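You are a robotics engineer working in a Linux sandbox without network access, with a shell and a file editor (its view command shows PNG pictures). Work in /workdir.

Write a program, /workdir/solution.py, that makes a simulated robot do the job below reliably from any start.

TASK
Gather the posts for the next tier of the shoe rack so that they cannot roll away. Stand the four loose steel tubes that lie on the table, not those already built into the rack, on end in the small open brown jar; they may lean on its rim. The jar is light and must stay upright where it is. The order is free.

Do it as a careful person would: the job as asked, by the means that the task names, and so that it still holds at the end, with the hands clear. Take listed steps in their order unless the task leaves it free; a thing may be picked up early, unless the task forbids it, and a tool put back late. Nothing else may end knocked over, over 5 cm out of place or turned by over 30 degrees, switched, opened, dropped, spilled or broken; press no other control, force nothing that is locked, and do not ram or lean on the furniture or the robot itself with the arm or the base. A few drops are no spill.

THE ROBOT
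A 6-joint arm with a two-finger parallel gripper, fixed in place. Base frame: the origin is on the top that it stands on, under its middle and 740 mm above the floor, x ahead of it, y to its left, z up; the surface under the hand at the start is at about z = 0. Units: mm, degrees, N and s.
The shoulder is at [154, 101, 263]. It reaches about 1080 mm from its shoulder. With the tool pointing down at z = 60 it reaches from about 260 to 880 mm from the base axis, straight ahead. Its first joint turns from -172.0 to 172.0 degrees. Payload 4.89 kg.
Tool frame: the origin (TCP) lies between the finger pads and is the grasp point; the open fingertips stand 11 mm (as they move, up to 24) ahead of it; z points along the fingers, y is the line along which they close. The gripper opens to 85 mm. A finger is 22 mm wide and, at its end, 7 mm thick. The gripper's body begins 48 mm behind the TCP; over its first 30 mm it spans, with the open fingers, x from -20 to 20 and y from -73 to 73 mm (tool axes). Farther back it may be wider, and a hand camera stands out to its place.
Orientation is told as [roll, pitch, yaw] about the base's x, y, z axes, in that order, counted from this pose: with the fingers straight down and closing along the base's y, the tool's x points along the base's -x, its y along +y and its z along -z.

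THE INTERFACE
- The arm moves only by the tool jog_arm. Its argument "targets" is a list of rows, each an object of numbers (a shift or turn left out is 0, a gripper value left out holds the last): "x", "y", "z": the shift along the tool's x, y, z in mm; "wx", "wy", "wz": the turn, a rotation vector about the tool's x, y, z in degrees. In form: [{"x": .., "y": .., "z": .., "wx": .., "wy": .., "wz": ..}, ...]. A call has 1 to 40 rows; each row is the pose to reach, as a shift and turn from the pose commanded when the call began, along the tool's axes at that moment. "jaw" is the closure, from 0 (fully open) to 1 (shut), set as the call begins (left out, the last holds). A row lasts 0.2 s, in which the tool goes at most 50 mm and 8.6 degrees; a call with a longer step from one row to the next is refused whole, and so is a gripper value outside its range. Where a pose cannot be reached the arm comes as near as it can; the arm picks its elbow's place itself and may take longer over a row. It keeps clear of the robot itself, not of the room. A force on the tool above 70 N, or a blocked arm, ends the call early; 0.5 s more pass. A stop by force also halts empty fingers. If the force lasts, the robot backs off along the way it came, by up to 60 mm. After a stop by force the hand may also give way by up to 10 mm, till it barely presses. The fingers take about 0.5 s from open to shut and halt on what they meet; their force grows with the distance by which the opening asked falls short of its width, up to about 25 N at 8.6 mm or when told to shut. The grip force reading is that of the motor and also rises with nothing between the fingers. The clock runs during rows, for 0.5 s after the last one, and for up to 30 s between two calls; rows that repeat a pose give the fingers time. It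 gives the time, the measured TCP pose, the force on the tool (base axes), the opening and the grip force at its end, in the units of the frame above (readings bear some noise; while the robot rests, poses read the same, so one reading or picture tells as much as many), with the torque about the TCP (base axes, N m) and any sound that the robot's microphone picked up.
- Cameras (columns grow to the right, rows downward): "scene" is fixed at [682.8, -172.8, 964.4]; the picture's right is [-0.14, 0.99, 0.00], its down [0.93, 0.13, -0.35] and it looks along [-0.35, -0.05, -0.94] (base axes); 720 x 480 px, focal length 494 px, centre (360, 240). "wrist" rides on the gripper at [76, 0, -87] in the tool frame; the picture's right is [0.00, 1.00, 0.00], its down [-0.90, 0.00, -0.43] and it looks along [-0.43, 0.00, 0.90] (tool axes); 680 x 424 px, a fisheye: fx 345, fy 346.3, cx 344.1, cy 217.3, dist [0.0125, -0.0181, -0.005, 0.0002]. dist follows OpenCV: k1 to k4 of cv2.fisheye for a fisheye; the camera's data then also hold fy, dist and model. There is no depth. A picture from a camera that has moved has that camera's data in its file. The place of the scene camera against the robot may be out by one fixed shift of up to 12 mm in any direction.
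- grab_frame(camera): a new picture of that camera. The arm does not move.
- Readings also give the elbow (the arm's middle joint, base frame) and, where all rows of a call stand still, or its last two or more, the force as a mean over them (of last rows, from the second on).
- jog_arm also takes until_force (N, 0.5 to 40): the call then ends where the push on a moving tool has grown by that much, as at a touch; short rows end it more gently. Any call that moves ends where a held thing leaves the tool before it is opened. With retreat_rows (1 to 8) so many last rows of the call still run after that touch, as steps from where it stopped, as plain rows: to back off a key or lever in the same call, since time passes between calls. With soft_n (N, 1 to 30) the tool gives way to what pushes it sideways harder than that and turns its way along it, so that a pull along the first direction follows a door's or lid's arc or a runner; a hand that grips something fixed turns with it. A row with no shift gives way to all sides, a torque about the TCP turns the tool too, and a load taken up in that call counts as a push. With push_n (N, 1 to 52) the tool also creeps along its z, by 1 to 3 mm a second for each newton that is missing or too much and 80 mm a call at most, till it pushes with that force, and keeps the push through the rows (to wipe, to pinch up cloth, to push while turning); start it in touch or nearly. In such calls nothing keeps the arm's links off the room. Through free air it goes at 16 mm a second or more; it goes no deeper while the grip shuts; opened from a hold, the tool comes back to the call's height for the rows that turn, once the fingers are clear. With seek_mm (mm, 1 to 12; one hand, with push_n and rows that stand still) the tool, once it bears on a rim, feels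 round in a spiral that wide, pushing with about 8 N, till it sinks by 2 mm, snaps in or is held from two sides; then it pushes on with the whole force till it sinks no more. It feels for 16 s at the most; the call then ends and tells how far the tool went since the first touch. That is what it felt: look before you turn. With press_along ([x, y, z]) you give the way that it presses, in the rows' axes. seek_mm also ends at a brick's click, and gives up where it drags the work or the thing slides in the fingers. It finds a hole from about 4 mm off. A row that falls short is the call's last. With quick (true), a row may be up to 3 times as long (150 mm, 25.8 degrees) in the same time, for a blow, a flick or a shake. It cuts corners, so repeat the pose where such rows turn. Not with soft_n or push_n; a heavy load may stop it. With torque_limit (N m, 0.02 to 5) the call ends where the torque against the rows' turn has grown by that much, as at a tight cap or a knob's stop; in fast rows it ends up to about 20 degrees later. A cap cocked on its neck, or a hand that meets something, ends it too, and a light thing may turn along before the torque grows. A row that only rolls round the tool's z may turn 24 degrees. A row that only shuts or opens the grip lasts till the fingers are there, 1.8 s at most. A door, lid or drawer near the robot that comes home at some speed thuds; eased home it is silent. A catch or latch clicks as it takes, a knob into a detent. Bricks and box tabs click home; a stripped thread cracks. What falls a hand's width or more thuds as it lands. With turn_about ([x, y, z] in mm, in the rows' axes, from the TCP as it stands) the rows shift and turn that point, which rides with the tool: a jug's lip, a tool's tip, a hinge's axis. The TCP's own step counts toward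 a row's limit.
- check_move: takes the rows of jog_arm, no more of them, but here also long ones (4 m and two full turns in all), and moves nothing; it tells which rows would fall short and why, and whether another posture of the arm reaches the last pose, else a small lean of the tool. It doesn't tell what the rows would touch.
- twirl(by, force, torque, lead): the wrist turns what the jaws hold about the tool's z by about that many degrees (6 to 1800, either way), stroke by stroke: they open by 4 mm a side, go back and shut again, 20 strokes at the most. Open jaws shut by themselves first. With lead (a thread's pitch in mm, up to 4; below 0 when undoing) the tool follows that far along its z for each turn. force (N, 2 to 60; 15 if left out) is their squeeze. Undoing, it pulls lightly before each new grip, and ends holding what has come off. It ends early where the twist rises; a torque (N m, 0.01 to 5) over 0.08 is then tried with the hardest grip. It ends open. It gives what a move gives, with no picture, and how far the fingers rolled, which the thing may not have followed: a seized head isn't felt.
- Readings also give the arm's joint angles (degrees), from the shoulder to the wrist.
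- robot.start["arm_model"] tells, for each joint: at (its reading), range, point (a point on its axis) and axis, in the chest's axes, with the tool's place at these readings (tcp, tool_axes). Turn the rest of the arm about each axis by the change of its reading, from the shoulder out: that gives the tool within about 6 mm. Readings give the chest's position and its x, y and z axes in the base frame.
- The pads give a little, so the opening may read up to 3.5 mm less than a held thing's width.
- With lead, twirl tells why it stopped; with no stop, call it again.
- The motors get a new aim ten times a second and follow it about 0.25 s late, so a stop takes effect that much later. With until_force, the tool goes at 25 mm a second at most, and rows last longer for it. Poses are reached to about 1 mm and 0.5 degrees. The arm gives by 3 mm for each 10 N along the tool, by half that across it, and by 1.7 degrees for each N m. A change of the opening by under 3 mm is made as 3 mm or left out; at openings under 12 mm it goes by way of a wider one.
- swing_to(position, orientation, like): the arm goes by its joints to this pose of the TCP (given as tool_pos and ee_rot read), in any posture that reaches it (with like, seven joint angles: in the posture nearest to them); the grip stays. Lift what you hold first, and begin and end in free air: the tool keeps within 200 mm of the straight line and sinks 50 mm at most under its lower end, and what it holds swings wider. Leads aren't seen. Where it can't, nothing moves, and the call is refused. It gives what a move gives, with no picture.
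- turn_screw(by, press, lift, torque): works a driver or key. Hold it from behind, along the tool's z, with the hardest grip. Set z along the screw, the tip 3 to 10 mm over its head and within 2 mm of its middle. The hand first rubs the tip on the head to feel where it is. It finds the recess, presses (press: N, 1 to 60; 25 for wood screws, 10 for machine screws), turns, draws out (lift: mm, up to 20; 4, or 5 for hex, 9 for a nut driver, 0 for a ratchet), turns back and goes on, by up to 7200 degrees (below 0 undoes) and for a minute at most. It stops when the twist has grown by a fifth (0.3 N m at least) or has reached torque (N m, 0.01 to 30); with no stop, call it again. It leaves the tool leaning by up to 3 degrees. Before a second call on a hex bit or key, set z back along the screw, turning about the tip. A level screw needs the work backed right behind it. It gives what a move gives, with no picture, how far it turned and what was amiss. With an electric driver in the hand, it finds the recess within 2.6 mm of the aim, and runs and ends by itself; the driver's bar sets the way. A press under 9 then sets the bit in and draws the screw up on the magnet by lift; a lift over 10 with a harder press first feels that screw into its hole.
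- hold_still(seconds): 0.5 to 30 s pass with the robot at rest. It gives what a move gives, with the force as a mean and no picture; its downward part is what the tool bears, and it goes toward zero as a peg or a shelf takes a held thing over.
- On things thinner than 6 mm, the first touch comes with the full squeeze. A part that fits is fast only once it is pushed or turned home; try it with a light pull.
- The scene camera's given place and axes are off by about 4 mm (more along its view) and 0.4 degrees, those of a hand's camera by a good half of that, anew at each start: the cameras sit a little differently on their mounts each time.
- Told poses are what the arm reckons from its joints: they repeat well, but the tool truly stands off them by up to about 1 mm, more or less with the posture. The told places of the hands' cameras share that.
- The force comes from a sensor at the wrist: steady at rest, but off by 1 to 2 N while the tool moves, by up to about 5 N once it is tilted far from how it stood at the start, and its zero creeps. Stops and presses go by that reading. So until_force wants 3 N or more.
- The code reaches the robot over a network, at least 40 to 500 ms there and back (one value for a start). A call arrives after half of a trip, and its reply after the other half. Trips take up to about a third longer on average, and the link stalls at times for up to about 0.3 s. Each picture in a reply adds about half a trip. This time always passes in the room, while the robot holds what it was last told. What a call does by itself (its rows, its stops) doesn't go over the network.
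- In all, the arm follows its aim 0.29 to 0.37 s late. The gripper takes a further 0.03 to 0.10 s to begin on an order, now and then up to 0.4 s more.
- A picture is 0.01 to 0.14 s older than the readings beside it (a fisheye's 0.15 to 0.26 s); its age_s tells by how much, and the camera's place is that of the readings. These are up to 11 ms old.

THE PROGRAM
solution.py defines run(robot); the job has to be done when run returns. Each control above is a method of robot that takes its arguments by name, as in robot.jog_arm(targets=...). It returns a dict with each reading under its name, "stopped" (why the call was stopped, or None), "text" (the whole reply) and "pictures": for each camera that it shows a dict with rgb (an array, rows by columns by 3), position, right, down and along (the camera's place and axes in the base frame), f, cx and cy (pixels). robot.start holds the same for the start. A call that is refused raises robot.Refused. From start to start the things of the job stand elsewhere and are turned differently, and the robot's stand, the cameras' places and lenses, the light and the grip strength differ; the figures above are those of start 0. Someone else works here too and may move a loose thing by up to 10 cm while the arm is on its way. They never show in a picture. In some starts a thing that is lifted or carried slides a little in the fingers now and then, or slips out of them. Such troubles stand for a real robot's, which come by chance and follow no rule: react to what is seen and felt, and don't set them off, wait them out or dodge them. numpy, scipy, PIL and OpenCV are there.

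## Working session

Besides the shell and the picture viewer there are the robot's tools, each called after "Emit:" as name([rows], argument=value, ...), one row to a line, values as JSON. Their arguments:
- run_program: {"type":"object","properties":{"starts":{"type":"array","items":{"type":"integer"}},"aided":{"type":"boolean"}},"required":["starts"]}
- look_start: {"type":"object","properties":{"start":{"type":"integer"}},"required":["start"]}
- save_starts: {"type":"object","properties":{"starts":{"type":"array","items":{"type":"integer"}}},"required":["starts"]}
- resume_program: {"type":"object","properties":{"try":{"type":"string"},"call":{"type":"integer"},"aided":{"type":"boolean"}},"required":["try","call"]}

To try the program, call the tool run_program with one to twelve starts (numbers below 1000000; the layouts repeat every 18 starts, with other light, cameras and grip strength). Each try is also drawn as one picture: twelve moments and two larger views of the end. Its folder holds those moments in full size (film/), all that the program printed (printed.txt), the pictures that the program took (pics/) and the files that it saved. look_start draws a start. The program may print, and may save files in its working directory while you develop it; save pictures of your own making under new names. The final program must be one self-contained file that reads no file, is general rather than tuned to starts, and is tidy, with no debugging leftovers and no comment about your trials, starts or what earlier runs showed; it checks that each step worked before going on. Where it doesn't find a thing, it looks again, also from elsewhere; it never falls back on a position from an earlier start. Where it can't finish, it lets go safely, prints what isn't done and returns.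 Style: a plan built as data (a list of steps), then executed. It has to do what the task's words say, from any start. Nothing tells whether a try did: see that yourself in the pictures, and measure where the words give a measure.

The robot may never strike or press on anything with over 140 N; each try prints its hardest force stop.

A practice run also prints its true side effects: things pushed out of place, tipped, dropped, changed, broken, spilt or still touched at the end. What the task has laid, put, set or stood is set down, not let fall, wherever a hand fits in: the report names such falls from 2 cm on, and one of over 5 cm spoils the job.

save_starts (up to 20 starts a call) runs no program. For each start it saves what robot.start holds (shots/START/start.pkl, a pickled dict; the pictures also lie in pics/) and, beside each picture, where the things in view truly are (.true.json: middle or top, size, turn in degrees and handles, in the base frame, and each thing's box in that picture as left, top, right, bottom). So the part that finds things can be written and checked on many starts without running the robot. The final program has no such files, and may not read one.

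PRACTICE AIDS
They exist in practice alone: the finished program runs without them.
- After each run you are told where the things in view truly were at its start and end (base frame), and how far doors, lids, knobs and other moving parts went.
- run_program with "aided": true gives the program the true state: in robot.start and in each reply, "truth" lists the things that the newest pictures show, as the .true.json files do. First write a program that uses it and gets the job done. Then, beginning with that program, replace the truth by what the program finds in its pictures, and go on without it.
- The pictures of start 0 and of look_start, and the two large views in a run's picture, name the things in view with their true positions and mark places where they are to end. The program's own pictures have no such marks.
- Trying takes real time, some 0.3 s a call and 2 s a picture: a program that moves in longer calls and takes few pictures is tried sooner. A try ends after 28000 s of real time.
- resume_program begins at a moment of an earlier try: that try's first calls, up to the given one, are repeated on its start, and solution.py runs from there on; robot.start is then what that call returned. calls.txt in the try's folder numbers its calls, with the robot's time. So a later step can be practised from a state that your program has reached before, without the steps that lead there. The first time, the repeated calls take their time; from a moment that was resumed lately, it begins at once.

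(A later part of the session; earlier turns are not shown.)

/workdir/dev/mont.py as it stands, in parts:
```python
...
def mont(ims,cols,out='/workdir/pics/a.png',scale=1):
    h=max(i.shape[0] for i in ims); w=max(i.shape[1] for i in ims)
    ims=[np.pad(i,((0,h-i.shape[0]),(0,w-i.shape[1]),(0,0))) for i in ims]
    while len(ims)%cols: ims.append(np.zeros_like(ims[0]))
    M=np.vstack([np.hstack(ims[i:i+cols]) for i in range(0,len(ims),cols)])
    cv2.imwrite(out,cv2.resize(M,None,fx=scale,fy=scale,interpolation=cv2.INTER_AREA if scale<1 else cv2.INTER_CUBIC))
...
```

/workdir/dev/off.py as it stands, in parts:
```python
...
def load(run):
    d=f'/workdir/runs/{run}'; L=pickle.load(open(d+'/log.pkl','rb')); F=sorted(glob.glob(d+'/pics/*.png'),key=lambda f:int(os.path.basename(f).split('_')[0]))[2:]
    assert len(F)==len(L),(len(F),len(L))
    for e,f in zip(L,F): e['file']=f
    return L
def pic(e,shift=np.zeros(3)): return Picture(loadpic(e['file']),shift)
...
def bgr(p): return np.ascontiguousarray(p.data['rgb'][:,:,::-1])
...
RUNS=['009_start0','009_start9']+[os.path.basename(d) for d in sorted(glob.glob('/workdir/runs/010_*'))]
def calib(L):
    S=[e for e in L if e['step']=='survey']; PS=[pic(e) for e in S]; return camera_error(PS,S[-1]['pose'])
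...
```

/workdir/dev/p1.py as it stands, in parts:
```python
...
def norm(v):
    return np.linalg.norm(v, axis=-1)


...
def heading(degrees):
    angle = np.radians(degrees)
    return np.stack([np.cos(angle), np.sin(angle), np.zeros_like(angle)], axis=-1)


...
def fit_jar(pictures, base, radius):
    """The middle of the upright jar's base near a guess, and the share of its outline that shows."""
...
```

Emit:
run_program(starts=[112,113,114,115,116,117,118,119,120,121,122,123])

```text
start 112: the program ran to its end; ended at 452 s after 182 calls; force stops 0; side effects: none; picture: runs/013_start112/film.png
truly, at the start (base frame, mm): loose steel tube middle [537.0, -15.0, 5.0], turned -45.0 degrees; brown jar middle [325.0, -408.0, 40.0], turned 80.0 degrees; loose steel tube middle [579.0, -57.0, 5.0], turned -45.0 degrees; loose steel tube middle [622.0, -100.0, 5.0], turned -45.0 degrees; loose steel tube middle [551.0, -298.0, 5.0], turned -45.0 degrees; flask cup middle [794.0, -429.0, 232.0], turned -25.0 degrees; mate cup middle [725.0, -360.0, 49.0], turned -45.0 degrees; vacuum flask middle [794.0, -429.0, 118.0], turned -25.0 degrees; phone middle [684.0, -193.0, 50.0], turned -85.0 degrees; carton lid middle [793.0, -180.0, 55.0], turned to -0.0 degrees (shut 0.0, open 170.0)
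truly, at the end (base frame, mm): loose steel tube middle [328.0, -422.0, 82.0], turned 107.0 degrees; brown jar middle [325.0, -408.0, 40.0], turned 80.0 degrees; loose steel tube middle [312.0, -402.0, 82.0], turned -56.0 degrees; loose steel tube middle [318.0, -420.0, 82.0], turned -74.0 degrees; loose steel tube middle [313.0, -412.0, 78.0], turned -80.0 degrees; flask cup middle [794.0, -429.0, 232.0], turned -25.0 degrees; mate cup middle [725.0, -360.0, 49.0], turned -45.0 degrees; vacuum flask middle [794.0, -429.0, 118.0], turned -25.0 degrees; phone middle [684.0, -193.0, 50.0], turned -85.0 degrees; carton lid middle [793.0, -180.0, 55.0], turned to -0.0 degrees (shut 0.0, open 170.0)
truly, parts that move: carton lid turns from 0 (shut) to 170 (open) degrees: -0 at the start, -0 to -0 on the way, -0 at the end; drill chuck turns from 0 (shut) to 360 (open) degrees: -0 at the start, -0 to -0 on the way, -0 at the end; clutch ring turns from -80 (shut) to 80 (open) degrees: -0 at the start, -0 to -0 on the way, -0 at the end
8p cam[4.2 0.1 1.8] jar[ 325.7 -408.7] st0 [(553, -297), (623, -99), (580, -58), (538, -14)]
c4 g35/116 >35/116 gap14.0 z3.1 j0 [10]
c4 g45/131 >45/129 gap5.8 z3.3 j0 [12, 11]
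c1 g45/118 >45/118 gap4.1 z4.1 j0 [13, 11, 25]
c96 g35/116 >35/116 gap1.0 z3.9 j0 [12, 11, 14, 24]
Done: 4 tubes stand in the jar.

start 113: the program ran to its end; ended at 434 s after 183 calls; force stops 0; side effects: none; picture: runs/013_start113/film.png
truly, at the start (base frame, mm): loose steel tube middle [501.0, 21.0, 5.0], turned -45.0 degrees; brown jar middle [462.0, -165.0, 40.0], turned 7.0 degrees; loose steel tube middle [544.0, -22.0, 5.0], turned -45.0 degrees; loose steel tube middle [586.0, -64.0, 5.0], turned -45.0 degrees; loose steel tube middle [516.0, -262.0, 5.0], turned -45.0 degrees
truly, at the end (base frame, mm): loose steel tube middle [462.0, -168.0, 83.0], turned -23.0 degrees; brown jar middle [462.0, -164.0, 40.0], turned 7.0 degrees; loose steel tube middle [468.0, -177.0, 83.0], turned -47.0 degrees; loose steel tube middle [450.0, -171.0, 82.0], turned 165.0 degrees; loose steel tube middle [457.0, -178.0, 83.0], turned -47.0 degrees
truly, parts that move: carton lid turns from 0 (shut) to 170 (open) degrees: -0 at the start, -0 to -0 on the way, -0 at the end; drill chuck turns from 0 (shut) to 360 (open) degrees: -0 at the start, -0 to -0 on the way, -0 at the end; clutch ring turns from -80 (shut) to 80 (open) degrees: -0 at the start, -0 to -0 on the way, -0 at the end
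9p cam[ 3. -1. -1.] jar[ 461.2 -165.8] st0 [(586, -65), (543, -23), (515, -263), (501, 19)]
c4 g35/116 >35/116 gap14.0 z4.3 j1 [8]
c33 g45/131 >45/131 gap6.6 z3.5 j1 [8, 11]
c6 g25/110 >24/110 gap5.6 z4.5 j1 [8, 11, 10]
c98 g45/118 >45/118 gap4.6 z4.5 j1 [8, 10, 10, 10]
Done: 4 tubes stand in the jar.

start 114: the program ran to its end; ended at 438 s after 186 calls; force stops 0; side effects: none; picture: runs/013_start114/film.png
truly, at the start (base frame, mm): loose steel tube middle [510.0, -369.0, 5.0], turned 180.0 degrees; brown jar middle [530.0, 49.0, 40.0], turned 139.0 degrees; loose steel tube middle [450.0, -369.0, 5.0], turned 180.0 degrees; loose steel tube middle [390.0, -369.0, 5.0], turned 180.0 degrees; loose steel tube middle [300.0, -179.0, 5.0], turned 180.0 degrees; flask cup middle [35.0, -258.0, 232.0], turned -160.0 degrees; vacuum flask middle [35.0, -258.0, 118.0], turned -160.0 degrees; mate cup middle [133.0, -258.0, 49.0], turned 180.0 degrees
truly, at the end (base frame, mm): brown jar middle [530.0, 49.0, 40.0], turned 139.0 degrees; loose steel tube middle [531.0, 35.0, 82.0], turned 90.0 degrees; loose steel tube middle [521.0, 38.0, 82.0], turned -69.0 degrees; loose steel tube middle [541.0, 40.0, 81.0], turned 36.0 degrees; flask cup middle [35.0, -258.0, 232.0], turned -160.0 degrees; vacuum flask middle [35.0, -258.0, 118.0], turned -160.0 degrees; mate cup middle [133.0, -258.0, 49.0], turned 180.0 degrees
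truly, parts that move: carton lid turns from 0 (shut) to 170 (open) degrees: -0 at the start, -0 to -0 on the way, -0 at the end
7p cam[-1.3 -1.5  2.8] jar[530.   50.7] st0 [(300, -176), (390, -367), (451, -366), (511, -366)]
c62 g25/110 >24/110 gap14.0 z5.5 j1 [14]
c96 g45/118 >47/117 gap3.4 z4.0 j1 [15, 16]
c0 g45/118 >45/120 gap3.5 z3.9 j1 [17, 12, 15]
c27 g45/131 >45/131 gap2.4 z3.8 j2 [13, 12, 16, 15]
Done: 4 tubes stand in the jar.

start 115: the program ran to its end; ended at 453 s after 184 calls; force stops 0; side effects: none; picture: runs/013_start115/film.png
truly, at the start (base frame, mm): loose steel tube middle [537.0, -15.0, 5.0], turned -45.0 degrees; brown jar middle [386.0, -397.0, 40.0], turned 54.0 degrees; loose steel tube middle [579.0, -57.0, 5.0], turned -45.0 degrees; loose steel tube middle [622.0, -99.0, 5.0], turned -45.0 degrees; loose steel tube middle [551.0, -297.0, 5.0], turned -45.0 degrees
truly, at the end (base frame, mm): loose steel tube middle [389.0, -404.0, 82.0], turned -73.0 degrees; brown jar middle [386.0, -396.0, 40.0], turned 54.0 degrees; loose steel tube middle [373.0, -390.0, 83.0], turned -55.0 degrees; loose steel tube middle [379.0, -409.0, 82.0], turned -76.0 degrees; loose steel tube middle [372.0, -401.0, 83.0], turned -50.0 degrees
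truly, parts that move: carton lid turns from 0 (shut) to 170 (open) degrees: -0 at the start, -0 to -0 on the way, -0 at the end; drill chuck turns from 0 (shut) to 360 (open) degrees: -0 at the start, -0 to -0 on the way, -0 at the end
8p cam[-1.5 -2.7 -1.4] jar[ 385.2 -397. ] st0 [(551, -297), (620, -100), (577, -57), (535, -14)]
c4 g35/116 >36/117 gap14.0 z3.4 j1 [9]
c3 g45/131 >45/131 gap5.8 z3.8 j1 [8, 12]
c0 g45/118 >46/118 gap5.6 z3.1 j1 [9, 12, 11]
c96 g45/118 >46/118 gap2.0 z4.2 j0 [9, 11, 13, 9]
Done: 4 tubes stand in the jar.

start 116: the program ran to its end; ended at 433 s after 185 calls; force stops 0; side effects: none; picture: runs/013_start116/film.png
truly, at the start (base frame, mm): loose steel tube middle [501.0, 21.0, 5.0], turned -45.0 degrees; brown jar middle [437.0, -383.0, 40.0], turned -14.0 degrees; loose steel tube middle [544.0, -22.0, 5.0], turned -45.0 degrees; loose steel tube middle [586.0, -64.0, 5.0], turned -45.0 degrees; loose steel tube middle [515.0, -262.0, 5.0], turned -45.0 degrees; inner tier steel tube middle [152.0, 226.0, 211.0], turned -119.0 degrees; rack shelf middle [325.0, 362.0, 110.0], turned -119.0 degrees; panel sleeve middle [149.0, 228.0, 211.0], turned -119.0 degrees; flat side panel middle [435.0, 97.0, 1.0], its own corners [[317.0, 68.0, 1.0], [391.0, -16.0, 1.0], [552.0, 126.0, 0.0], [478.0, 210.0, 0.0]], 100% lying open; inner tier side panel middle [148.0, 228.0, 110.0], its own corners [[99.0, 255.0, 18.0], [198.0, 201.0, 18.0], [198.0, 201.0, 202.0], [99.0, 255.0, 202.0]], 5% lying open; flat side panel middle [386.0, 59.0, 0.0], its own corners [[270.0, 25.0, 0.0], [348.0, -56.0, 0.0], [502.0, 94.0, 0.0], [425.0, 174.0, 0.0]], 100% lying open; rack shelf middle [612.0, 319.0, 23.0], turned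 -45.0 degrees; inner tier steel tube middle [347.0, 581.0, 211.0], turned -119.0 degrees; panel sleeve middle [344.0, 582.0, 211.0], turned -119.0 degrees; rack shelf middle [174.0, 445.0, 110.0], turned -119.0 degrees; inner tier steel tube middle [152.0, 226.0, 8.0], turned -119.0 degrees
truly, at the end (base frame, mm): loose steel tube middle [447.0, -391.0, 82.0], turned 139.0 degrees; brown jar middle [438.0, -383.0, 40.0], turned -14.0 degrees; loose steel tube middle [438.0, -397.0, 82.0], turned -52.0 degrees; loose steel tube middle [424.0, -385.0, 80.0], turned -46.0 degrees; loose steel tube middle [430.0, -393.0, 77.0], turned 148.0 degrees; inner tier steel tube middle [152.0, 226.0, 211.0], turned -119.0 degrees; rack shelf middle [325.0, 362.0, 110.0], turned -119.0 degrees; panel sleeve middle [149.0, 228.0, 211.0], turned -119.0 degrees; flat side panel middle [435.0, 97.0, 1.0], its own corners [[317.0, 68.0, 1.0], [391.0, -16.0, 1.0], [552.0, 126.0, 0.0], [478.0, 210.0, 0.0]], 100% lying open; inner tier side panel middle [148.0, 228.0, 110.0], its own corners [[99.0, 255.0, 18.0], [198.0, 201.0, 18.0], [198.0, 201.0, 202.0], [99.0, 255.0, 202.0]], 5% lying open; flat side panel middle [386.0, 59.0, 0.0], its own corners [[270.0, 25.0, 0.0], [348.0, -56.0, 0.0], [502.0, 94.0, 0.0], [425.0, 174.0, 0.0]], 100% lying open; rack shelf middle [612.0, 319.0, 23.0], turned -45.0 degrees; inner tier steel tube middle [347.0, 581.0, 211.0], turned -119.0 degrees; panel sleeve middle [344.0, 582.0, 211.0], turned -119.0 degrees; rack shelf middle [174.0, 445.0, 110.0], turned -119.0 degrees; inner tier steel tube middle [152.0, 226.0, 8.0], turned -119.0 degrees
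truly, parts that move: carton lid turns from 0 (shut) to 170 (open) degrees: -0 at the start, -0 to -0 on the way, -0 at the end; drill chuck turns from 0 (shut) to 360 (open) degrees: -0 at the start, -0 to -0 on the way, -0 at the end; battery catch turns from 0 (shut) to 14 (open) degrees: -0 at the start, -0 to -0 on the way, -0 at the end; clutch ring turns from -80 (shut) to 80 (open) degrees: -0 at the start, -0 to -0 on the way, -0 at the end; gear switch slides from 0 (shut) to 10 (open) mm: 0 at the start, 0 to 0 on the way, 0 at the end; drill trigger slides from 0 (shut) to 7 (open) mm: -0 at the start, -0 to -0 on the way, -0 at the end
8p cam[-1.5 -0.8 -0.6] jar[ 436.2 -383. ] st0 [(499, 25), (542, -17), (585, -60), (514, -258)]
c55 g25/110 >27/110 gap14.0 z2.5 j4 [25]
c3 g45/131 >47/128 gap2.3 z2.8 j3 [19, 25]
c0 g45/118 >45/118 gap1.9 z2.5 j3 [15, 19, 25]
c96 g35/116 >34/116 gap-1.1 z2.9 j2 [13, 14, 20, 25]
Done: 4 tubes stand in the jar.

start 117: the program ran to its end; ended at 413 s after 178 calls; force stops 0; side effects: none; picture: runs/013_start117/film.png
truly, at the start (base frame, mm): loose steel tube middle [156.0, 678.0, 5.0], turned 45.0 degrees; brown jar middle [311.0, 317.0, 40.0], turned 142.0 degrees; loose steel tube middle [199.0, 720.0, 5.0], turned 45.0 degrees; loose steel tube middle [241.0, 763.0, 5.0], turned 45.0 degrees; loose steel tube middle [439.0, 692.0, 5.0], turned 45.0 degrees; rack shelf middle [-185.0, 502.0, 110.0], turned -29.0 degrees; panel sleeve middle [-51.0, 325.0, 211.0], turned -29.0 degrees; inner tier steel tube middle [-404.0, 524.0, 211.0], turned -29.0 degrees; panel sleeve middle [-406.0, 520.0, 211.0], turned -29.0 degrees; rack shelf middle [-268.0, 351.0, 110.0], turned -29.0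 degrees; inner tier side panel middle [-51.0, 325.0, 110.0], its own corners [[-78.0, 276.0, 18.0], [-24.0, 374.0, 18.0], [-24.0, 374.0, 202.0], [-78.0, 276.0, 202.0]], 5% lying open; inner tier side panel middle [-406.0, 520.0, 110.0], its own corners [[-379.0, 570.0, 18.0], [-433.0, 471.0, 18.0], [-433.0, 471.0, 202.0], [-379.0, 570.0, 202.0]], 5% lying open; middle tier steel tube middle [-132.0, 178.0, 211.0], turned -29.0 degrees; panel sleeve middle [-134.0, 175.0, 211.0], turned -29.0 degrees; inner tier steel tube middle [-49.0, 329.0, 8.0], turned -29.0 degrees; panel sleeve middle [-51.0, 325.0, 8.0], turned -29.0 degrees
truly, at the end (base frame, mm): loose steel tube middle [317.0, 303.0, 82.0], turned 174.0 degrees; brown jar middle [311.0, 317.0, 40.0], turned 142.0 degrees; loose steel tube middle [306.0, 305.0, 79.0], turned 31.0 degrees; loose steel tube middle [314.0, 316.0, 82.0], turned 18.0 degrees; loose steel tube middle [324.0, 311.0, 82.0], turned 12.0 degrees; rack shelf middle [-185.0, 502.0, 110.0], turned -29.0 degrees; panel sleeve middle [-51.0, 325.0, 211.0], turned -29.0 degrees; inner tier steel tube middle [-404.0, 524.0, 211.0], turned -29.0 degrees; panel sleeve middle [-406.0, 520.0, 211.0], turned -29.0 degrees; rack shelf middle [-268.0, 351.0, 110.0], turned -29.0 degrees; inner tier side panel middle [-51.0, 325.0, 110.0], its own corners [[-78.0, 276.0, 18.0], [-24.0, 374.0, 18.0], [-24.0, 374.0, 202.0], [-78.0, 276.0, 202.0]], 5% lying open; inner tier side panel middle [-406.0, 520.0, 110.0], its own corners [[-379.0, 570.0, 18.0], [-433.0, 471.0, 18.0], [-433.0, 471.0, 202.0], [-379.0, 570.0, 202.0]], 5% lying open; middle tier steel tube middle [-132.0, 178.0, 211.0], turned -29.0 degrees; panel sleeve middle [-134.0,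 175.0, 211.0], turned -29.0 degrees; inner tier steel tube middle [-49.0, 329.0, 8.0], turned -29.0 degrees; panel sleeve middle [-51.0, 325.0, 8.0], turned -29.0 degrees
truly, parts that move: carton lid turns from 0 (shut) to 170 (open) degrees: -0 at the start, -0 to -0 on the way, -0 at the end
7p cam[ 2.3 -1.8 -0.6] jar[310.7 315.9] st0 [(154, 677), (196, 719), (239, 762), (437, 692)]
c55 g35/116 >37/115 gap14.0 z3.4 j1 [10]
c8 g25/110 >25/109 gap5.4 z4.2 j2 [11, 11]
c0 g45/118 >45/118 gap4.2 z3.9 j1 [10, 12, 21]
c14 g45/131 >45/132 gap2.5 z4.5 j1 [13, 12, 12, 21]
Done: 4 tubes stand in the jar.

start 118: the program ran to its end; ended at 523 s after 220 calls; force stops 0; side effects: none; picture: runs/013_start118/film.png
truly, at the start (base frame, mm): loose steel tube middle [537.0, -15.0, 5.0], turned -45.0 degrees; brown jar middle [282.0, -213.0, 40.0], turned 46.0 degrees; loose steel tube middle [579.0, -57.0, 5.0], turned -45.0 degrees; loose steel tube middle [622.0, -99.0, 5.0], turned -45.0 degrees; loose steel tube middle [551.0, -297.0, 5.0], turned -45.0 degrees; phone middle [684.0, -193.0, 50.0], turned -84.0 degrees; flask cup middle [794.0, -429.0, 232.0], turned -25.0 degrees; mate cup middle [725.0, -360.0, 49.0], turned -45.0 degrees; carton lid middle [793.0, -180.0, 55.0], turned to -0.0 degrees (shut 0.0, open 170.0); vacuum flask middle [794.0, -429.0, 118.0], turned -25.0 degrees
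truly, at the end (base frame, mm): loose steel tube middle [275.0, -225.0, 82.0], turned 101.0 degrees; brown jar middle [282.0, -213.0, 40.0], turned 46.0 degrees; loose steel tube middle [269.0, -207.0, 83.0], turned -40.0 degrees; loose steel tube middle [278.0, -215.0, 82.0], turned 98.0 degrees; loose steel tube middle [268.0, -217.0, 82.0], turned -86.0 degrees; phone middle [684.0, -193.0, 50.0], turned -84.0 degrees; flask cup middle [794.0, -429.0, 232.0], turned -25.0 degrees; mate cup middle [725.0, -360.0, 49.0], turned -45.0 degrees; carton lid middle [793.0, -180.0, 55.0], turned to -0.0 degrees (shut 0.0, open 170.0); vacuum flask middle [794.0, -429.0, 118.0], turned -25.0 degrees
truly, parts that move: carton lid turns from 0 (shut) to 170 (open) degrees: -0 at the start, -0 to -0 on the way, -0 at the end
7p cam[ 2.7 -0.7 -1.8] jar[ 281.2 -212.2] st0 [(620, -99), (549, -297), (533, -16), (577, -57)]
c5 g35/116 >38/116 gap14.0 z3.3 j1 [11]
c64 g35/116 >35/114 gap4.9 z3.5 j1 [11, 14]
c6 g25/110 >27/108 gap4.9 z5.0 j1 [11, 10, 11]
 FAILED in approach t=360 [689.6 -33.9 135.1] o85
Setback: the tube does not stay where it was seen.
6p cam[ 2.  -0.9 -2. ] jar[ 281.4 -212.1] st3 [(620, -97)]
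c34 g45/131 >48/129 gap3.7 z3.3 j2 [9, 12, 12, 12]
Done: 4 tubes stand in the jar.

start 119: the program ran to its end; ended at 410 s after 180 calls; force stops 0; side effects: none; picture: runs/013_start119/film.png
truly, at the start (base frame, mm): loose steel tube middle [390.0, 319.0, 5.0], turned 0.0 degrees; brown jar middle [542.0, 123.0, 40.0], turned 158.0 degrees; loose steel tube middle [450.0, 319.0, 5.0], turned 0.0 degrees; loose steel tube middle [510.0, 319.0, 5.0], turned 0.0 degrees; loose steel tube middle [600.0, 129.0, 5.0], turned 0.0 degrees; flask cup middle [865.0, 208.0, 232.0], turned 20.0 degrees; phone middle [620.0, 297.0, 50.0], turned -40.0 degrees; mate cup middle [767.0, 208.0, 49.0], turned 0.0 degrees
truly, at the end (base frame, mm): loose steel tube middle [541.0, 120.0, 83.0], turned -15.0 degrees; brown jar middle [542.0, 123.0, 40.0], turned 158.0 degrees; loose steel tube middle [531.0, 114.0, 83.0], turned 4.0 degrees; loose steel tube middle [550.0, 111.0, 83.0], turned -52.0 degrees; loose steel tube middle [539.0, 109.0, 83.0], turned -16.0 degrees; flask cup middle [865.0, 208.0, 232.0], turned 20.0 degrees; phone middle [620.0, 297.0, 50.0], turned -40.0 degrees; mate cup middle [767.0, 208.0, 49.0], turned 0.0 degrees
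truly, parts that move: carton lid turns from 0 (shut) to 170 (open) degrees: -0 at the start, -0 to -0 on the way, -0 at the end; drill chuck turns from 0 (shut) to 360 (open) degrees: -0 at the start, -0 to -0 on the way, -0 at the end; clutch ring turns from -80 (shut) to 80 (open) degrees: -0 at the start, -0 to -0 on the way, -0 at the end; gear switch slides from 0 (shut) to 10 (open) mm: 0 at the start, 0 to 0 on the way, 0 at the end
7p cam[1.6 1.2 0.4] jar[542.4 122.2] st0 [(600, 127), (510, 318), (449, 316), (389, 317)]
c11 g45/131 >48/131 gap14.0 z4.2 j1 [9]
c2 g35/116 >37/117 gap6.1 z2.8 j1 [8, 9]
c0 g45/118 >49/117 gap6.2 z4.5 j1 [11, 10, 10]
c97 g45/118 >45/118 gap4.1 z4.5 j1 [10, 9, 9, 11]
Done: 4 tubes stand in the jar.

start 120: the program ran to its end; ended at 443 s after 194 calls; force stops 0; side effects: none; picture: runs/013_start120/film.png
truly, at the start (base frame, mm): loose steel tube middle [537.0, -15.0, 5.0], turned -45.0 degrees; brown jar middle [383.0, -211.0, 40.0], turned 58.0 degrees; loose steel tube middle [579.0, -57.0, 5.0], turned -45.0 degrees; loose steel tube middle [622.0, -99.0, 5.0], turned -45.0 degrees; loose steel tube middle [551.0, -297.0, 5.0], turned -45.0 degrees; rack shelf middle [647.0, 284.0, 23.0], turned -45.0 degrees; flat side panel middle [470.0, 62.0, 1.0], its own corners [[353.0, 32.0, 1.0], [427.0, -51.0, 1.0], [588.0, 91.0, 0.0], [514.0, 175.0, 0.0]], 100% lying open; rack shelf middle [360.0, 326.0, 110.0], turned -119.0 degrees; flat side panel middle [421.0, 24.0, 0.0], its own corners [[305.0, -10.0, 0.0], [383.0, -91.0, 0.0], [538.0, 59.0, 0.0], [460.0, 139.0, 0.0]], 100% lying open; phone middle [684.0, -193.0, 50.0], turned -84.0 degrees; carton lid middle [793.0, -180.0, 55.0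], turned to -0.0 degrees (shut 0.0, open 170.0)
truly, at the end (base frame, mm): loose steel tube middle [378.0, -224.0, 81.0], turned 106.0 degrees; brown jar middle [384.0, -211.0, 40.0], turned 58.0 degrees; loose steel tube middle [370.0, -206.0, 83.0], turned -47.0 degrees; loose steel tube middle [380.0, -209.0, 82.0], turned 112.0 degrees; loose steel tube middle [370.0, -217.0, 83.0], turned -51.0 degrees; rack shelf middle [647.0, 284.0, 23.0], turned -45.0 degrees; flat side panel middle [470.0, 62.0, 1.0], its own corners [[353.0, 32.0, 1.0], [427.0, -51.0, 1.0], [588.0, 91.0, 0.0], [514.0, 175.0, 0.0]], 100% lying open; rack shelf middle [360.0, 326.0, 110.0], turned -119.0 degrees; flat side panel middle [421.0, 24.0, 0.0], its own corners [[305.0, -10.0, 0.0], [383.0, -91.0, 0.0], [538.0, 59.0, 0.0], [460.0, 139.0, 0.0]], 100% lying open; phone middle [684.0, -193.0, 50.0], turned -84.0 degrees; carton lid middle [793.0, -180.0, 55.0], turned to -0.0 degrees (shut 0.0, open 170.0)
truly, parts that move: carton lid turns from 0 (shut) to 170 (open) degrees: -0 at the start, -0 to -0 on the way, -0 at the end; drill chuck turns from 0 (shut) to 360 (open) degrees: -0 at the start, -0 to -0 on the way, -0 at the end; clutch ring turns from -80 (shut) to 80 (open) degrees: -0 at the start, -0 to -0 on the way, -0 at the end; gear switch slides from 0 (shut) to 10 (open) mm: 0 at the start, 0 to 0 on the way, 0 at the end; drill trigger slides from 0 (shut) to 7 (open) mm: -0 at the start, -0 to -0 on the way, -0 at the end; battery catch turns from 0 (shut) to 14 (open) degrees: -0 at the start, -0 to -0 on the way, -0 at the end
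9p cam[-1.3  1.4 -2. ] jar[ 383.1 -211. ] st0 [(621, -99), (578, -57), (535, -14), (551, -297)]
c5 g35/116 >34/114 gap14.0 z3.2 j1 [10]
c83 g35/116 >35/118 gap5.2 z3.1 j1 [9, 15]
c0 g45/118 >44/117 gap5.0 z3.1 j0 [10, 9, 15]
c10 g45/131 >45/132 gap2.9 z3.5 j0 [11, 10, 16, 12]
Done: 4 tubes stand in the jar.

start 121: the program ran to its end; ended at 595 s after 227 calls; force stops 0; side effects: none; picture: runs/013_start121/film.png
truly, at the start (base frame, mm): loose steel tube middle [537.0, -15.0, 5.0], turned -45.0 degrees; brown jar middle [390.0, -178.0, 40.0], turned 117.0 degrees; loose steel tube middle [579.0, -57.0, 5.0], turned -45.0 degrees; loose steel tube middle [622.0, -99.0, 5.0], turned -45.0 degrees; loose steel tube middle [551.0, -297.0, 5.0], turned -45.0 degrees; flask cup middle [794.0, -429.0, 232.0], turned -25.0 degrees; phone middle [684.0, -193.0, 50.0], turned -84.0 degrees; mate cup middle [725.0, -360.0, 49.0], turned -45.0 degrees; carton lid middle [793.0, -180.0, 55.0], turned to -0.0 degrees (shut 0.0, open 170.0); vacuum flask middle [794.0, -429.0, 118.0], turned -25.0 degrees; green carton middle [793.0, -180.0, 27.0], turned -84.0 degrees; instruction leaflet middle [906.0, -205.0, 54.0], its own corners [[841.0, -91.0, 64.0], [864.0, -329.0, 66.0], [974.0, -318.0, 61.0], [948.0, -80.0, 39.0]], 100% lying open; black case middle [892.0, -333.0, 28.0], turned -84.0 degrees
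truly, at the end (base frame, mm): loose steel tube middle [387.0, -192.0, 82.0], turned 112.0 degrees; brown jar middle [390.0, -178.0, 40.0], turned 117.0 degrees; loose steel tube middle [376.0, -177.0, 82.0], turned -42.0 degrees; loose steel tube middle [396.0, -187.0, 83.0], turned -58.0 degrees; loose steel tube middle [379.0, -187.0, 83.0], turned -57.0 degrees; flask cup middle [794.0, -429.0, 232.0], turned -25.0 degrees; phone middle [684.0, -193.0, 50.0], turned -84.0 degrees; mate cup middle [725.0, -360.0, 49.0], turned -45.0 degrees; carton lid middle [793.0, -180.0, 55.0], turned to -0.0 degrees (shut 0.0, open 170.0); vacuum flask middle [794.0, -429.0, 118.0], turned -25.0 degrees; green carton middle [793.0, -180.0, 27.0], turned -84.0 degrees; instruction leaflet middle [906.0, -205.0, 54.0], its own corners [[841.0, -91.0, 64.0], [864.0, -329.0, 66.0], [974.0, -318.0, 61.0], [948.0, -80.0, 39.0]], 100% lying open; black case middle [892.0, -333.0, 28.0], turned -84.0 degrees
truly, parts that move: carton lid turns from 0 (shut) to 170 (open) degrees: -0 at the start, -0 to -0 on the way, -0 at the end; drill chuck turns from 0 (shut) to 360 (open) degrees: -0 at the start, -0 to -0 on the way, -0 at the end
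8p cam[2.3 0.2 1.4] jar[ 390.6 -178.1] st0 [(579, -57), (621, -100), (550, -296), (537, -14)]
c5 g35/116 >34/115 gap14.0 z3.8 j0 [9]
c91 g35/116 >35/117 gap6.2 z3.8 j1 [12, 8]
c2 g35/116 >35/115 gap5.2 z3.3 j1 [11, 15, 15]
 FAILED in approach t=410 [689.3 -35.6 135.4] o85
Setback: the tube does not stay where it was seen.
8p cam[1.2 0.1 1.6] jar[ 390.6 -178.3] st3 [(621, -99)]
c15 g35/116 >35/115 gap1.5 z3.3 j1 [10, 12, 9, 15]
Done: 4 tubes stand in the jar.

start 122: the program ran to its end; ended at 446 s after 186 calls; force stops 0; side effects: none; picture: runs/013_start122/film.png
truly, at the start (base frame, mm): loose steel tube middle [156.0, 678.0, 5.0], turned 45.0 degrees; brown jar middle [298.0, 360.0, 40.0], turned 56.0 degrees; loose steel tube middle [199.0, 720.0, 5.0], turned 45.0 degrees; loose steel tube middle [241.0, 763.0, 5.0], turned 45.0 degrees; loose steel tube middle [439.0, 692.0, 5.0], turned 45.0 degrees; rack shelf middle [-185.0, 502.0, 110.0], turned -29.0 degrees; inner tier steel tube middle [-49.0, 329.0, 211.0], turned -29.0 degrees; panel sleeve middle [-51.0, 325.0, 211.0], turned -29.0 degrees; rack shelf middle [-143.0, 789.0, 23.0], turned 45.0 degrees; inner tier side panel middle [-51.0, 325.0, 110.0], its own corners [[-78.0, 276.0, 18.0], [-24.0, 374.0, 18.0], [-24.0, 374.0, 202.0], [-78.0, 276.0, 202.0]], 5% lying open; flat side panel middle [80.0, 612.0, 1.0], its own corners [[109.0, 494.0, 1.0], [193.0, 568.0, 1.0], [51.0, 729.0, 0.0], [-33.0, 655.0, 0.0]], 100% lying open; rack shelf middle [-268.0, 351.0, 110.0], turned -29.0 degrees; inner tier side panel middle [-406.0, 520.0, 110.0], its own corners [[-379.0, 570.0, 18.0], [-433.0, 471.0, 18.0], [-433.0, 471.0, 202.0], [-379.0, 570.0, 202.0]], 5%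 lying open; flat side panel middle [118.0, 563.0, 0.0], its own corners [[152.0, 447.0, 0.0], [232.0, 524.0, 0.0], [83.0, 679.0, 0.0], [3.0, 601.0, 0.0]], 100% lying open; panel sleeve middle [-51.0, 325.0, 8.0], turned -29.0 degrees; panel sleeve middle [-406.0, 520.0, 8.0], turned -29.0 degrees
truly, at the end (base frame, mm): loose steel tube middle [304.0, 347.0, 83.0], turned -173.0 degrees; brown jar middle [298.0, 360.0, 40.0], turned 56.0 degrees; loose steel tube middle [294.0, 347.0, 82.0], turned 51.0 degrees; loose steel tube middle [300.0, 357.0, 83.0], turned 21.0 degrees; loose steel tube middle [311.0, 355.0, 83.0], turned 16.0 degrees; rack shelf middle [-185.0, 502.0, 110.0], turned -29.0 degrees; inner tier steel tube middle [-49.0, 329.0, 211.0], turned -29.0 degrees; panel sleeve middle [-51.0, 325.0, 211.0], turned -29.0 degrees; rack shelf middle [-143.0, 789.0, 23.0], turned 45.0 degrees; inner tier side panel middle [-51.0, 325.0, 110.0], its own corners [[-78.0, 276.0, 18.0], [-24.0, 374.0, 18.0], [-24.0, 374.0, 202.0], [-78.0, 276.0, 202.0]], 5% lying open; flat side panel middle [80.0, 612.0, 1.0], its own corners [[109.0, 494.0, 1.0], [193.0, 568.0, 1.0], [51.0, 729.0, 0.0], [-33.0, 655.0, 0.0]], 100% lying open; rack shelf middle [-268.0, 351.0, 110.0], turned -29.0 degrees; inner tier side panel middle [-406.0, 520.0, 110.0], its own corners [[-379.0, 570.0, 18.0], [-433.0, 471.0, 18.0], [-433.0, 471.0, 202.0], [-379.0, 570.0, 202.0]], 5% lying open; flat side panel middle [118.0, 563.0, 0.0], its own corners [[152.0, 447.0, 0.0], [232.0, 524.0, 0.0], [83.0, 679.0, 0.0], [3.0, 601.0, 0.0]], 100% lying open; panel sleeve middle [-51.0, 325.0, 8.0], turned -29.0 degrees; panel sleeve middle [-406.0, 520.0, 8.0], turned -29.0 degrees
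truly, parts that move: carton lid turns from 0 (shut) to 170 (open) degrees: -0 at the start, -0 to -0 on the way, -0 at the end; drill chuck turns from 0 (shut) to 360 (open) degrees: -0 at the start, -0 to -0 on the way, -0 at the end; clutch ring turns from -80 (shut) to 80 (open) degrees: -0 at the start, -0 to -0 on the way, -0 at the end; gear switch slides from 0 (shut) to 10 (open) mm: 0 at the start, 0 to 0 on the way, 0 at the end; battery catch turns from 0 (shut) to 14 (open) degrees: -0 at the start, -0 to -0 on the way, -0 at the end; drill trigger slides from 0 (shut) to 7 (open) mm: -0 at the start, -0 to -0 on the way, -0 at the end
10p cam[-1.9 -2.   0.6] jar[298.4 360. ] st0 [(157, 678), (241, 763), (199, 721), (441, 692)]
c62 g35/116 >35/113 gap14.0 z3.7 j0 [9]
c8 g25/110 >24/110 gap5.5 z4.4 j1 [9, 10]
c2 g35/116 >35/116 gap5.2 z2.9 j1 [9, 10, 8]
c57 g45/131 >45/134 gap5.2 z3.1 j0 [12, 10, 12, 10]
Done: 4 tubes stand in the jar.

start 123: the program ran to its end; ended at 438 s after 184 calls; force stops 0; side effects: none; picture: runs/013_start123/film.png
truly, at the start (base frame, mm): loose steel tube middle [537.0, -15.0, 5.0], turned -45.0 degrees; brown jar middle [440.0, -445.0, 40.0], turned 13.0 degrees; loose steel tube middle [579.0, -57.0, 5.0], turned -45.0 degrees; loose steel tube middle [622.0, -100.0, 5.0], turned -45.0 degrees; loose steel tube middle [551.0, -298.0, 5.0], turned -45.0 degrees
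truly, at the end (base frame, mm): loose steel tube middle [439.0, -433.0, 83.0], turned -83.0 degrees; brown jar middle [440.0, -445.0, 40.0], turned 13.0 degrees; loose steel tube middle [429.0, -436.0, 83.0], turned -71.0 degrees; loose steel tube middle [432.0, -455.0, 78.0], turned -62.0 degrees; loose steel tube middle [426.0, -447.0, 83.0], turned 8.0 degrees
truly, parts that move: carton lid turns from 0 (shut) to 170 (open) degrees: -0 at the start, -0 to -0 on the way, -0 at the end; drill chuck turns from 0 (shut) to 360 (open) degrees: -0 at the start, -0 to -0 on the way, -0 at the end; battery catch turns from 0 (shut) to 14 (open) degrees: -0 at the start, -0 to -0 on the way, -0 at the end; clutch ring turns from -80 (shut) to 80 (open) degrees: -0 at the start, -0 to -0 on the way, -0 at the end; gear switch slides from 0 (shut) to 10 (open) mm: 0 at the start, 0 to 0 on the way, 0 at the end
8p cam[ 2.2 -0.1 -2. ] jar[ 440.2 -445.2] st0 [(622, -98), (551, -296), (578, -56), (536, -14)]
c6 g25/110 >25/110 gap14.0 z3.5 j2 [8]
c0 g45/118 >45/118 gap6.2 z3.0 j0 [8, 24]
c0 g45/118 >45/118 gap4.0 z3.1 j0 [8, 9, 24]
c98 g45/118 >45/120 gap0.4 z3.0 j0 [9, 9, 23, 9]
Done: 4 tubes stand in the jar.
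```

```bash
cd /workdir/dev; cat > t24.py <<'EOF'
from off import *
for run in ('013_start118','013_start121'):
    for e in pickle.load(open(f'/workdir/runs/{run}/log.pkl','rb')):
        if e['step']=='approach' and e['n']==3: print(run,round(e['time']),e['pose'][0],e['lying'][0][0])
rng=np.random.default_rng(0); A=[[],[]]; ims=[]
for run in RUNS:
    L=load(run); sh=calib(L); I=[e for e in L if e['step']=='insert']
    for k,e in enumerate(I):
        p=pic(e,sh); j,s=fit_jar([p],e['jar'],8.); neg=[fit_jar([p],e['jar']+d*heading(rng.uniform(0,360)),8.)[1] for d in (20,35,60)]
        A[k%2].append([s,norm(j-e['jar']),*neg])
        if len(ims)<8 and e['n']==3: ims.append(bgr(p))
np.set_printoptions(precision=2)
for a in A:
    for f in (np.mean,np.min,np.max): print(f(a,axis=0))
mont(ims,4,scale=.5)
EOF
python t24.py
```

```text
013_start118 340 [684.4 -35.5 135.4] [ 620.2 -100.     5. ]
013_start118 350 [ 568.6 -150.8  136.5] [ 620.  -100.2    5. ]
013_start118 360 [689.6 -33.9 135.1] [623.6 -98.1   5. ]
013_start118 421 [685.2 -33.3 136.2] [620.8 -97.8   5. ]
013_start121 390 [685.7 -36.  135.5] [ 621.7 -100.1    5. ]
013_start121 400 [ 569.3 -149.3  136.6] [620.8 -99.5   5. ]
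013_start121 410 [689.3 -35.6 135.4] [624.7 -99.2   5. ]
013_start121 488 [ 570.7 -148.9  136.9] [621.8 -99.    5. ]
[0.34 5.31 0.07 0.05 0.04]
[0.  0.3 0.  0.  0. ]
[ 0.92 11.    0.26  0.17  0.29]
[0.75 1.52 0.16 0.07 0.06]
[0.  0.3 0.  0.  0. ]
[ 0.9  11.    0.36  0.22  0.22]
```

View /workdir/pics/a.png

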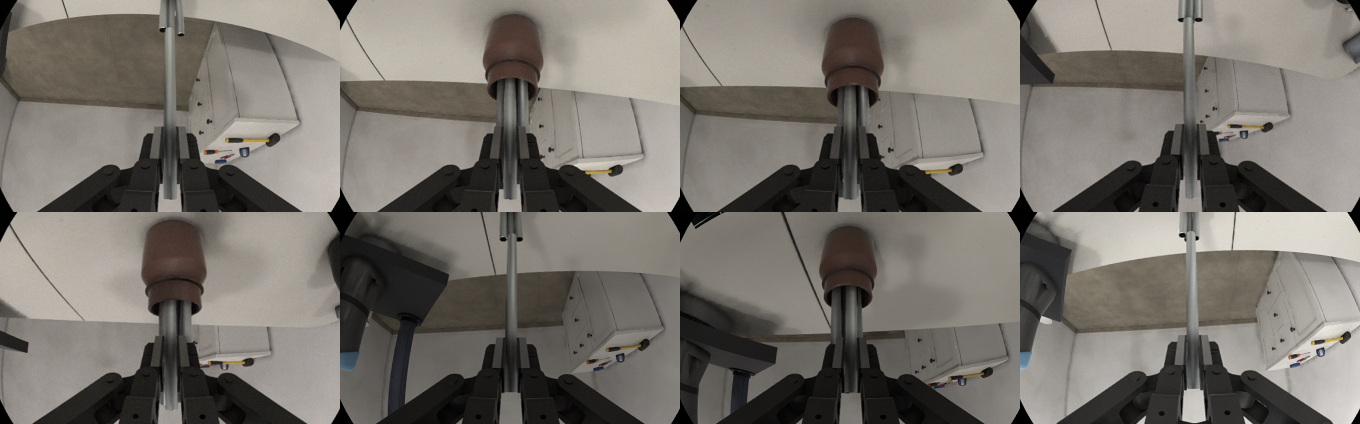

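```bash
cd /workdir/dev; cat > t24.py <<'EOF'
from off import *
rng=np.random.default_rng(0); A=[]; B=[]
for run in RUNS:
    L=load(run); sh=calib(L); I=[e for e in L if e['step']=='insert' and e['pose'][0][2]<170]
    for k,e in enumerate(I):
        p=pic(e,sh); j,s=fit_jar([p],e['jar'],8.); neg=[fit_jar([p],e['jar']+d*heading(rng.uniform(0,360)),8.)[1] for d in (20,35,60)]
        A.append([s,norm(j-e['jar']),*neg])
for run in [os.path.basename(d) for d in sorted(glob.glob('/workdir/runs/013_*'))]:
    for e in load(run):
        if e['step']=='carry':
            p=pic(e,e['shift']); j,s=fit_jar([p],e['jar'],8.); B.append([s,norm(j-e['jar']),np.nan if p.jar is None else norm(p.jar-e['jar'])])
np.set_printoptions(precision=2)
for a in (A,B):
    print(len(a),np.isnan(a).sum())
    for f in (np.nanmean,np.nanmin,np.nanmax): print(f(a,axis=0))
EOF
python t24.py
```

```text
46 0
[0.81 1.14 0.13 0.11 0.06]
[0.7  0.3  0.03 0.03 0.  ]
[0.9  2.36 0.39 0.28 0.21]
48 7
[0.85 1.53 1.45]
[0.61 0.   0.05]
[0.92 6.45 4.14]
```

```bash
cd /workdir/dev; cat > t24.py <<'EOF'
from off import *
rng=np.random.default_rng(0); B=[]; t0=time.time()
for run in [os.path.basename(d) for d in sorted(glob.glob('/workdir/runs/01[13]_*'))]:
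    for e in load(run):
        if e['step']=='carry':
            p=pic(e,e['shift']); r=[]
            for d in (0,50,100):
                j,s=fit_jar([p],e['jar']+d*heading(rng.uniform(0,360)),110.); r+=[s,norm(j-e['jar'])]
            B.append(r)
np.set_printoptions(precision=2)
print(len(B),time.time()-t0)
for f in (np.nanmean,np.nanmin,np.nanmax): print(f(B,axis=0))
B=np.array(B); print(B[(B[:,1::2]>8).any(1)])
EOF
python t24.py
```

```text
64 11.82225489616394
[0.85 1.89 0.85 1.87 0.85 1.93]
[0.61 0.   0.61 0.18 0.61 0.14]
[0.92 6.45 0.92 8.14 0.92 7.09]
[[0.61 6.45 0.61 8.14 0.61 7.09]]
```

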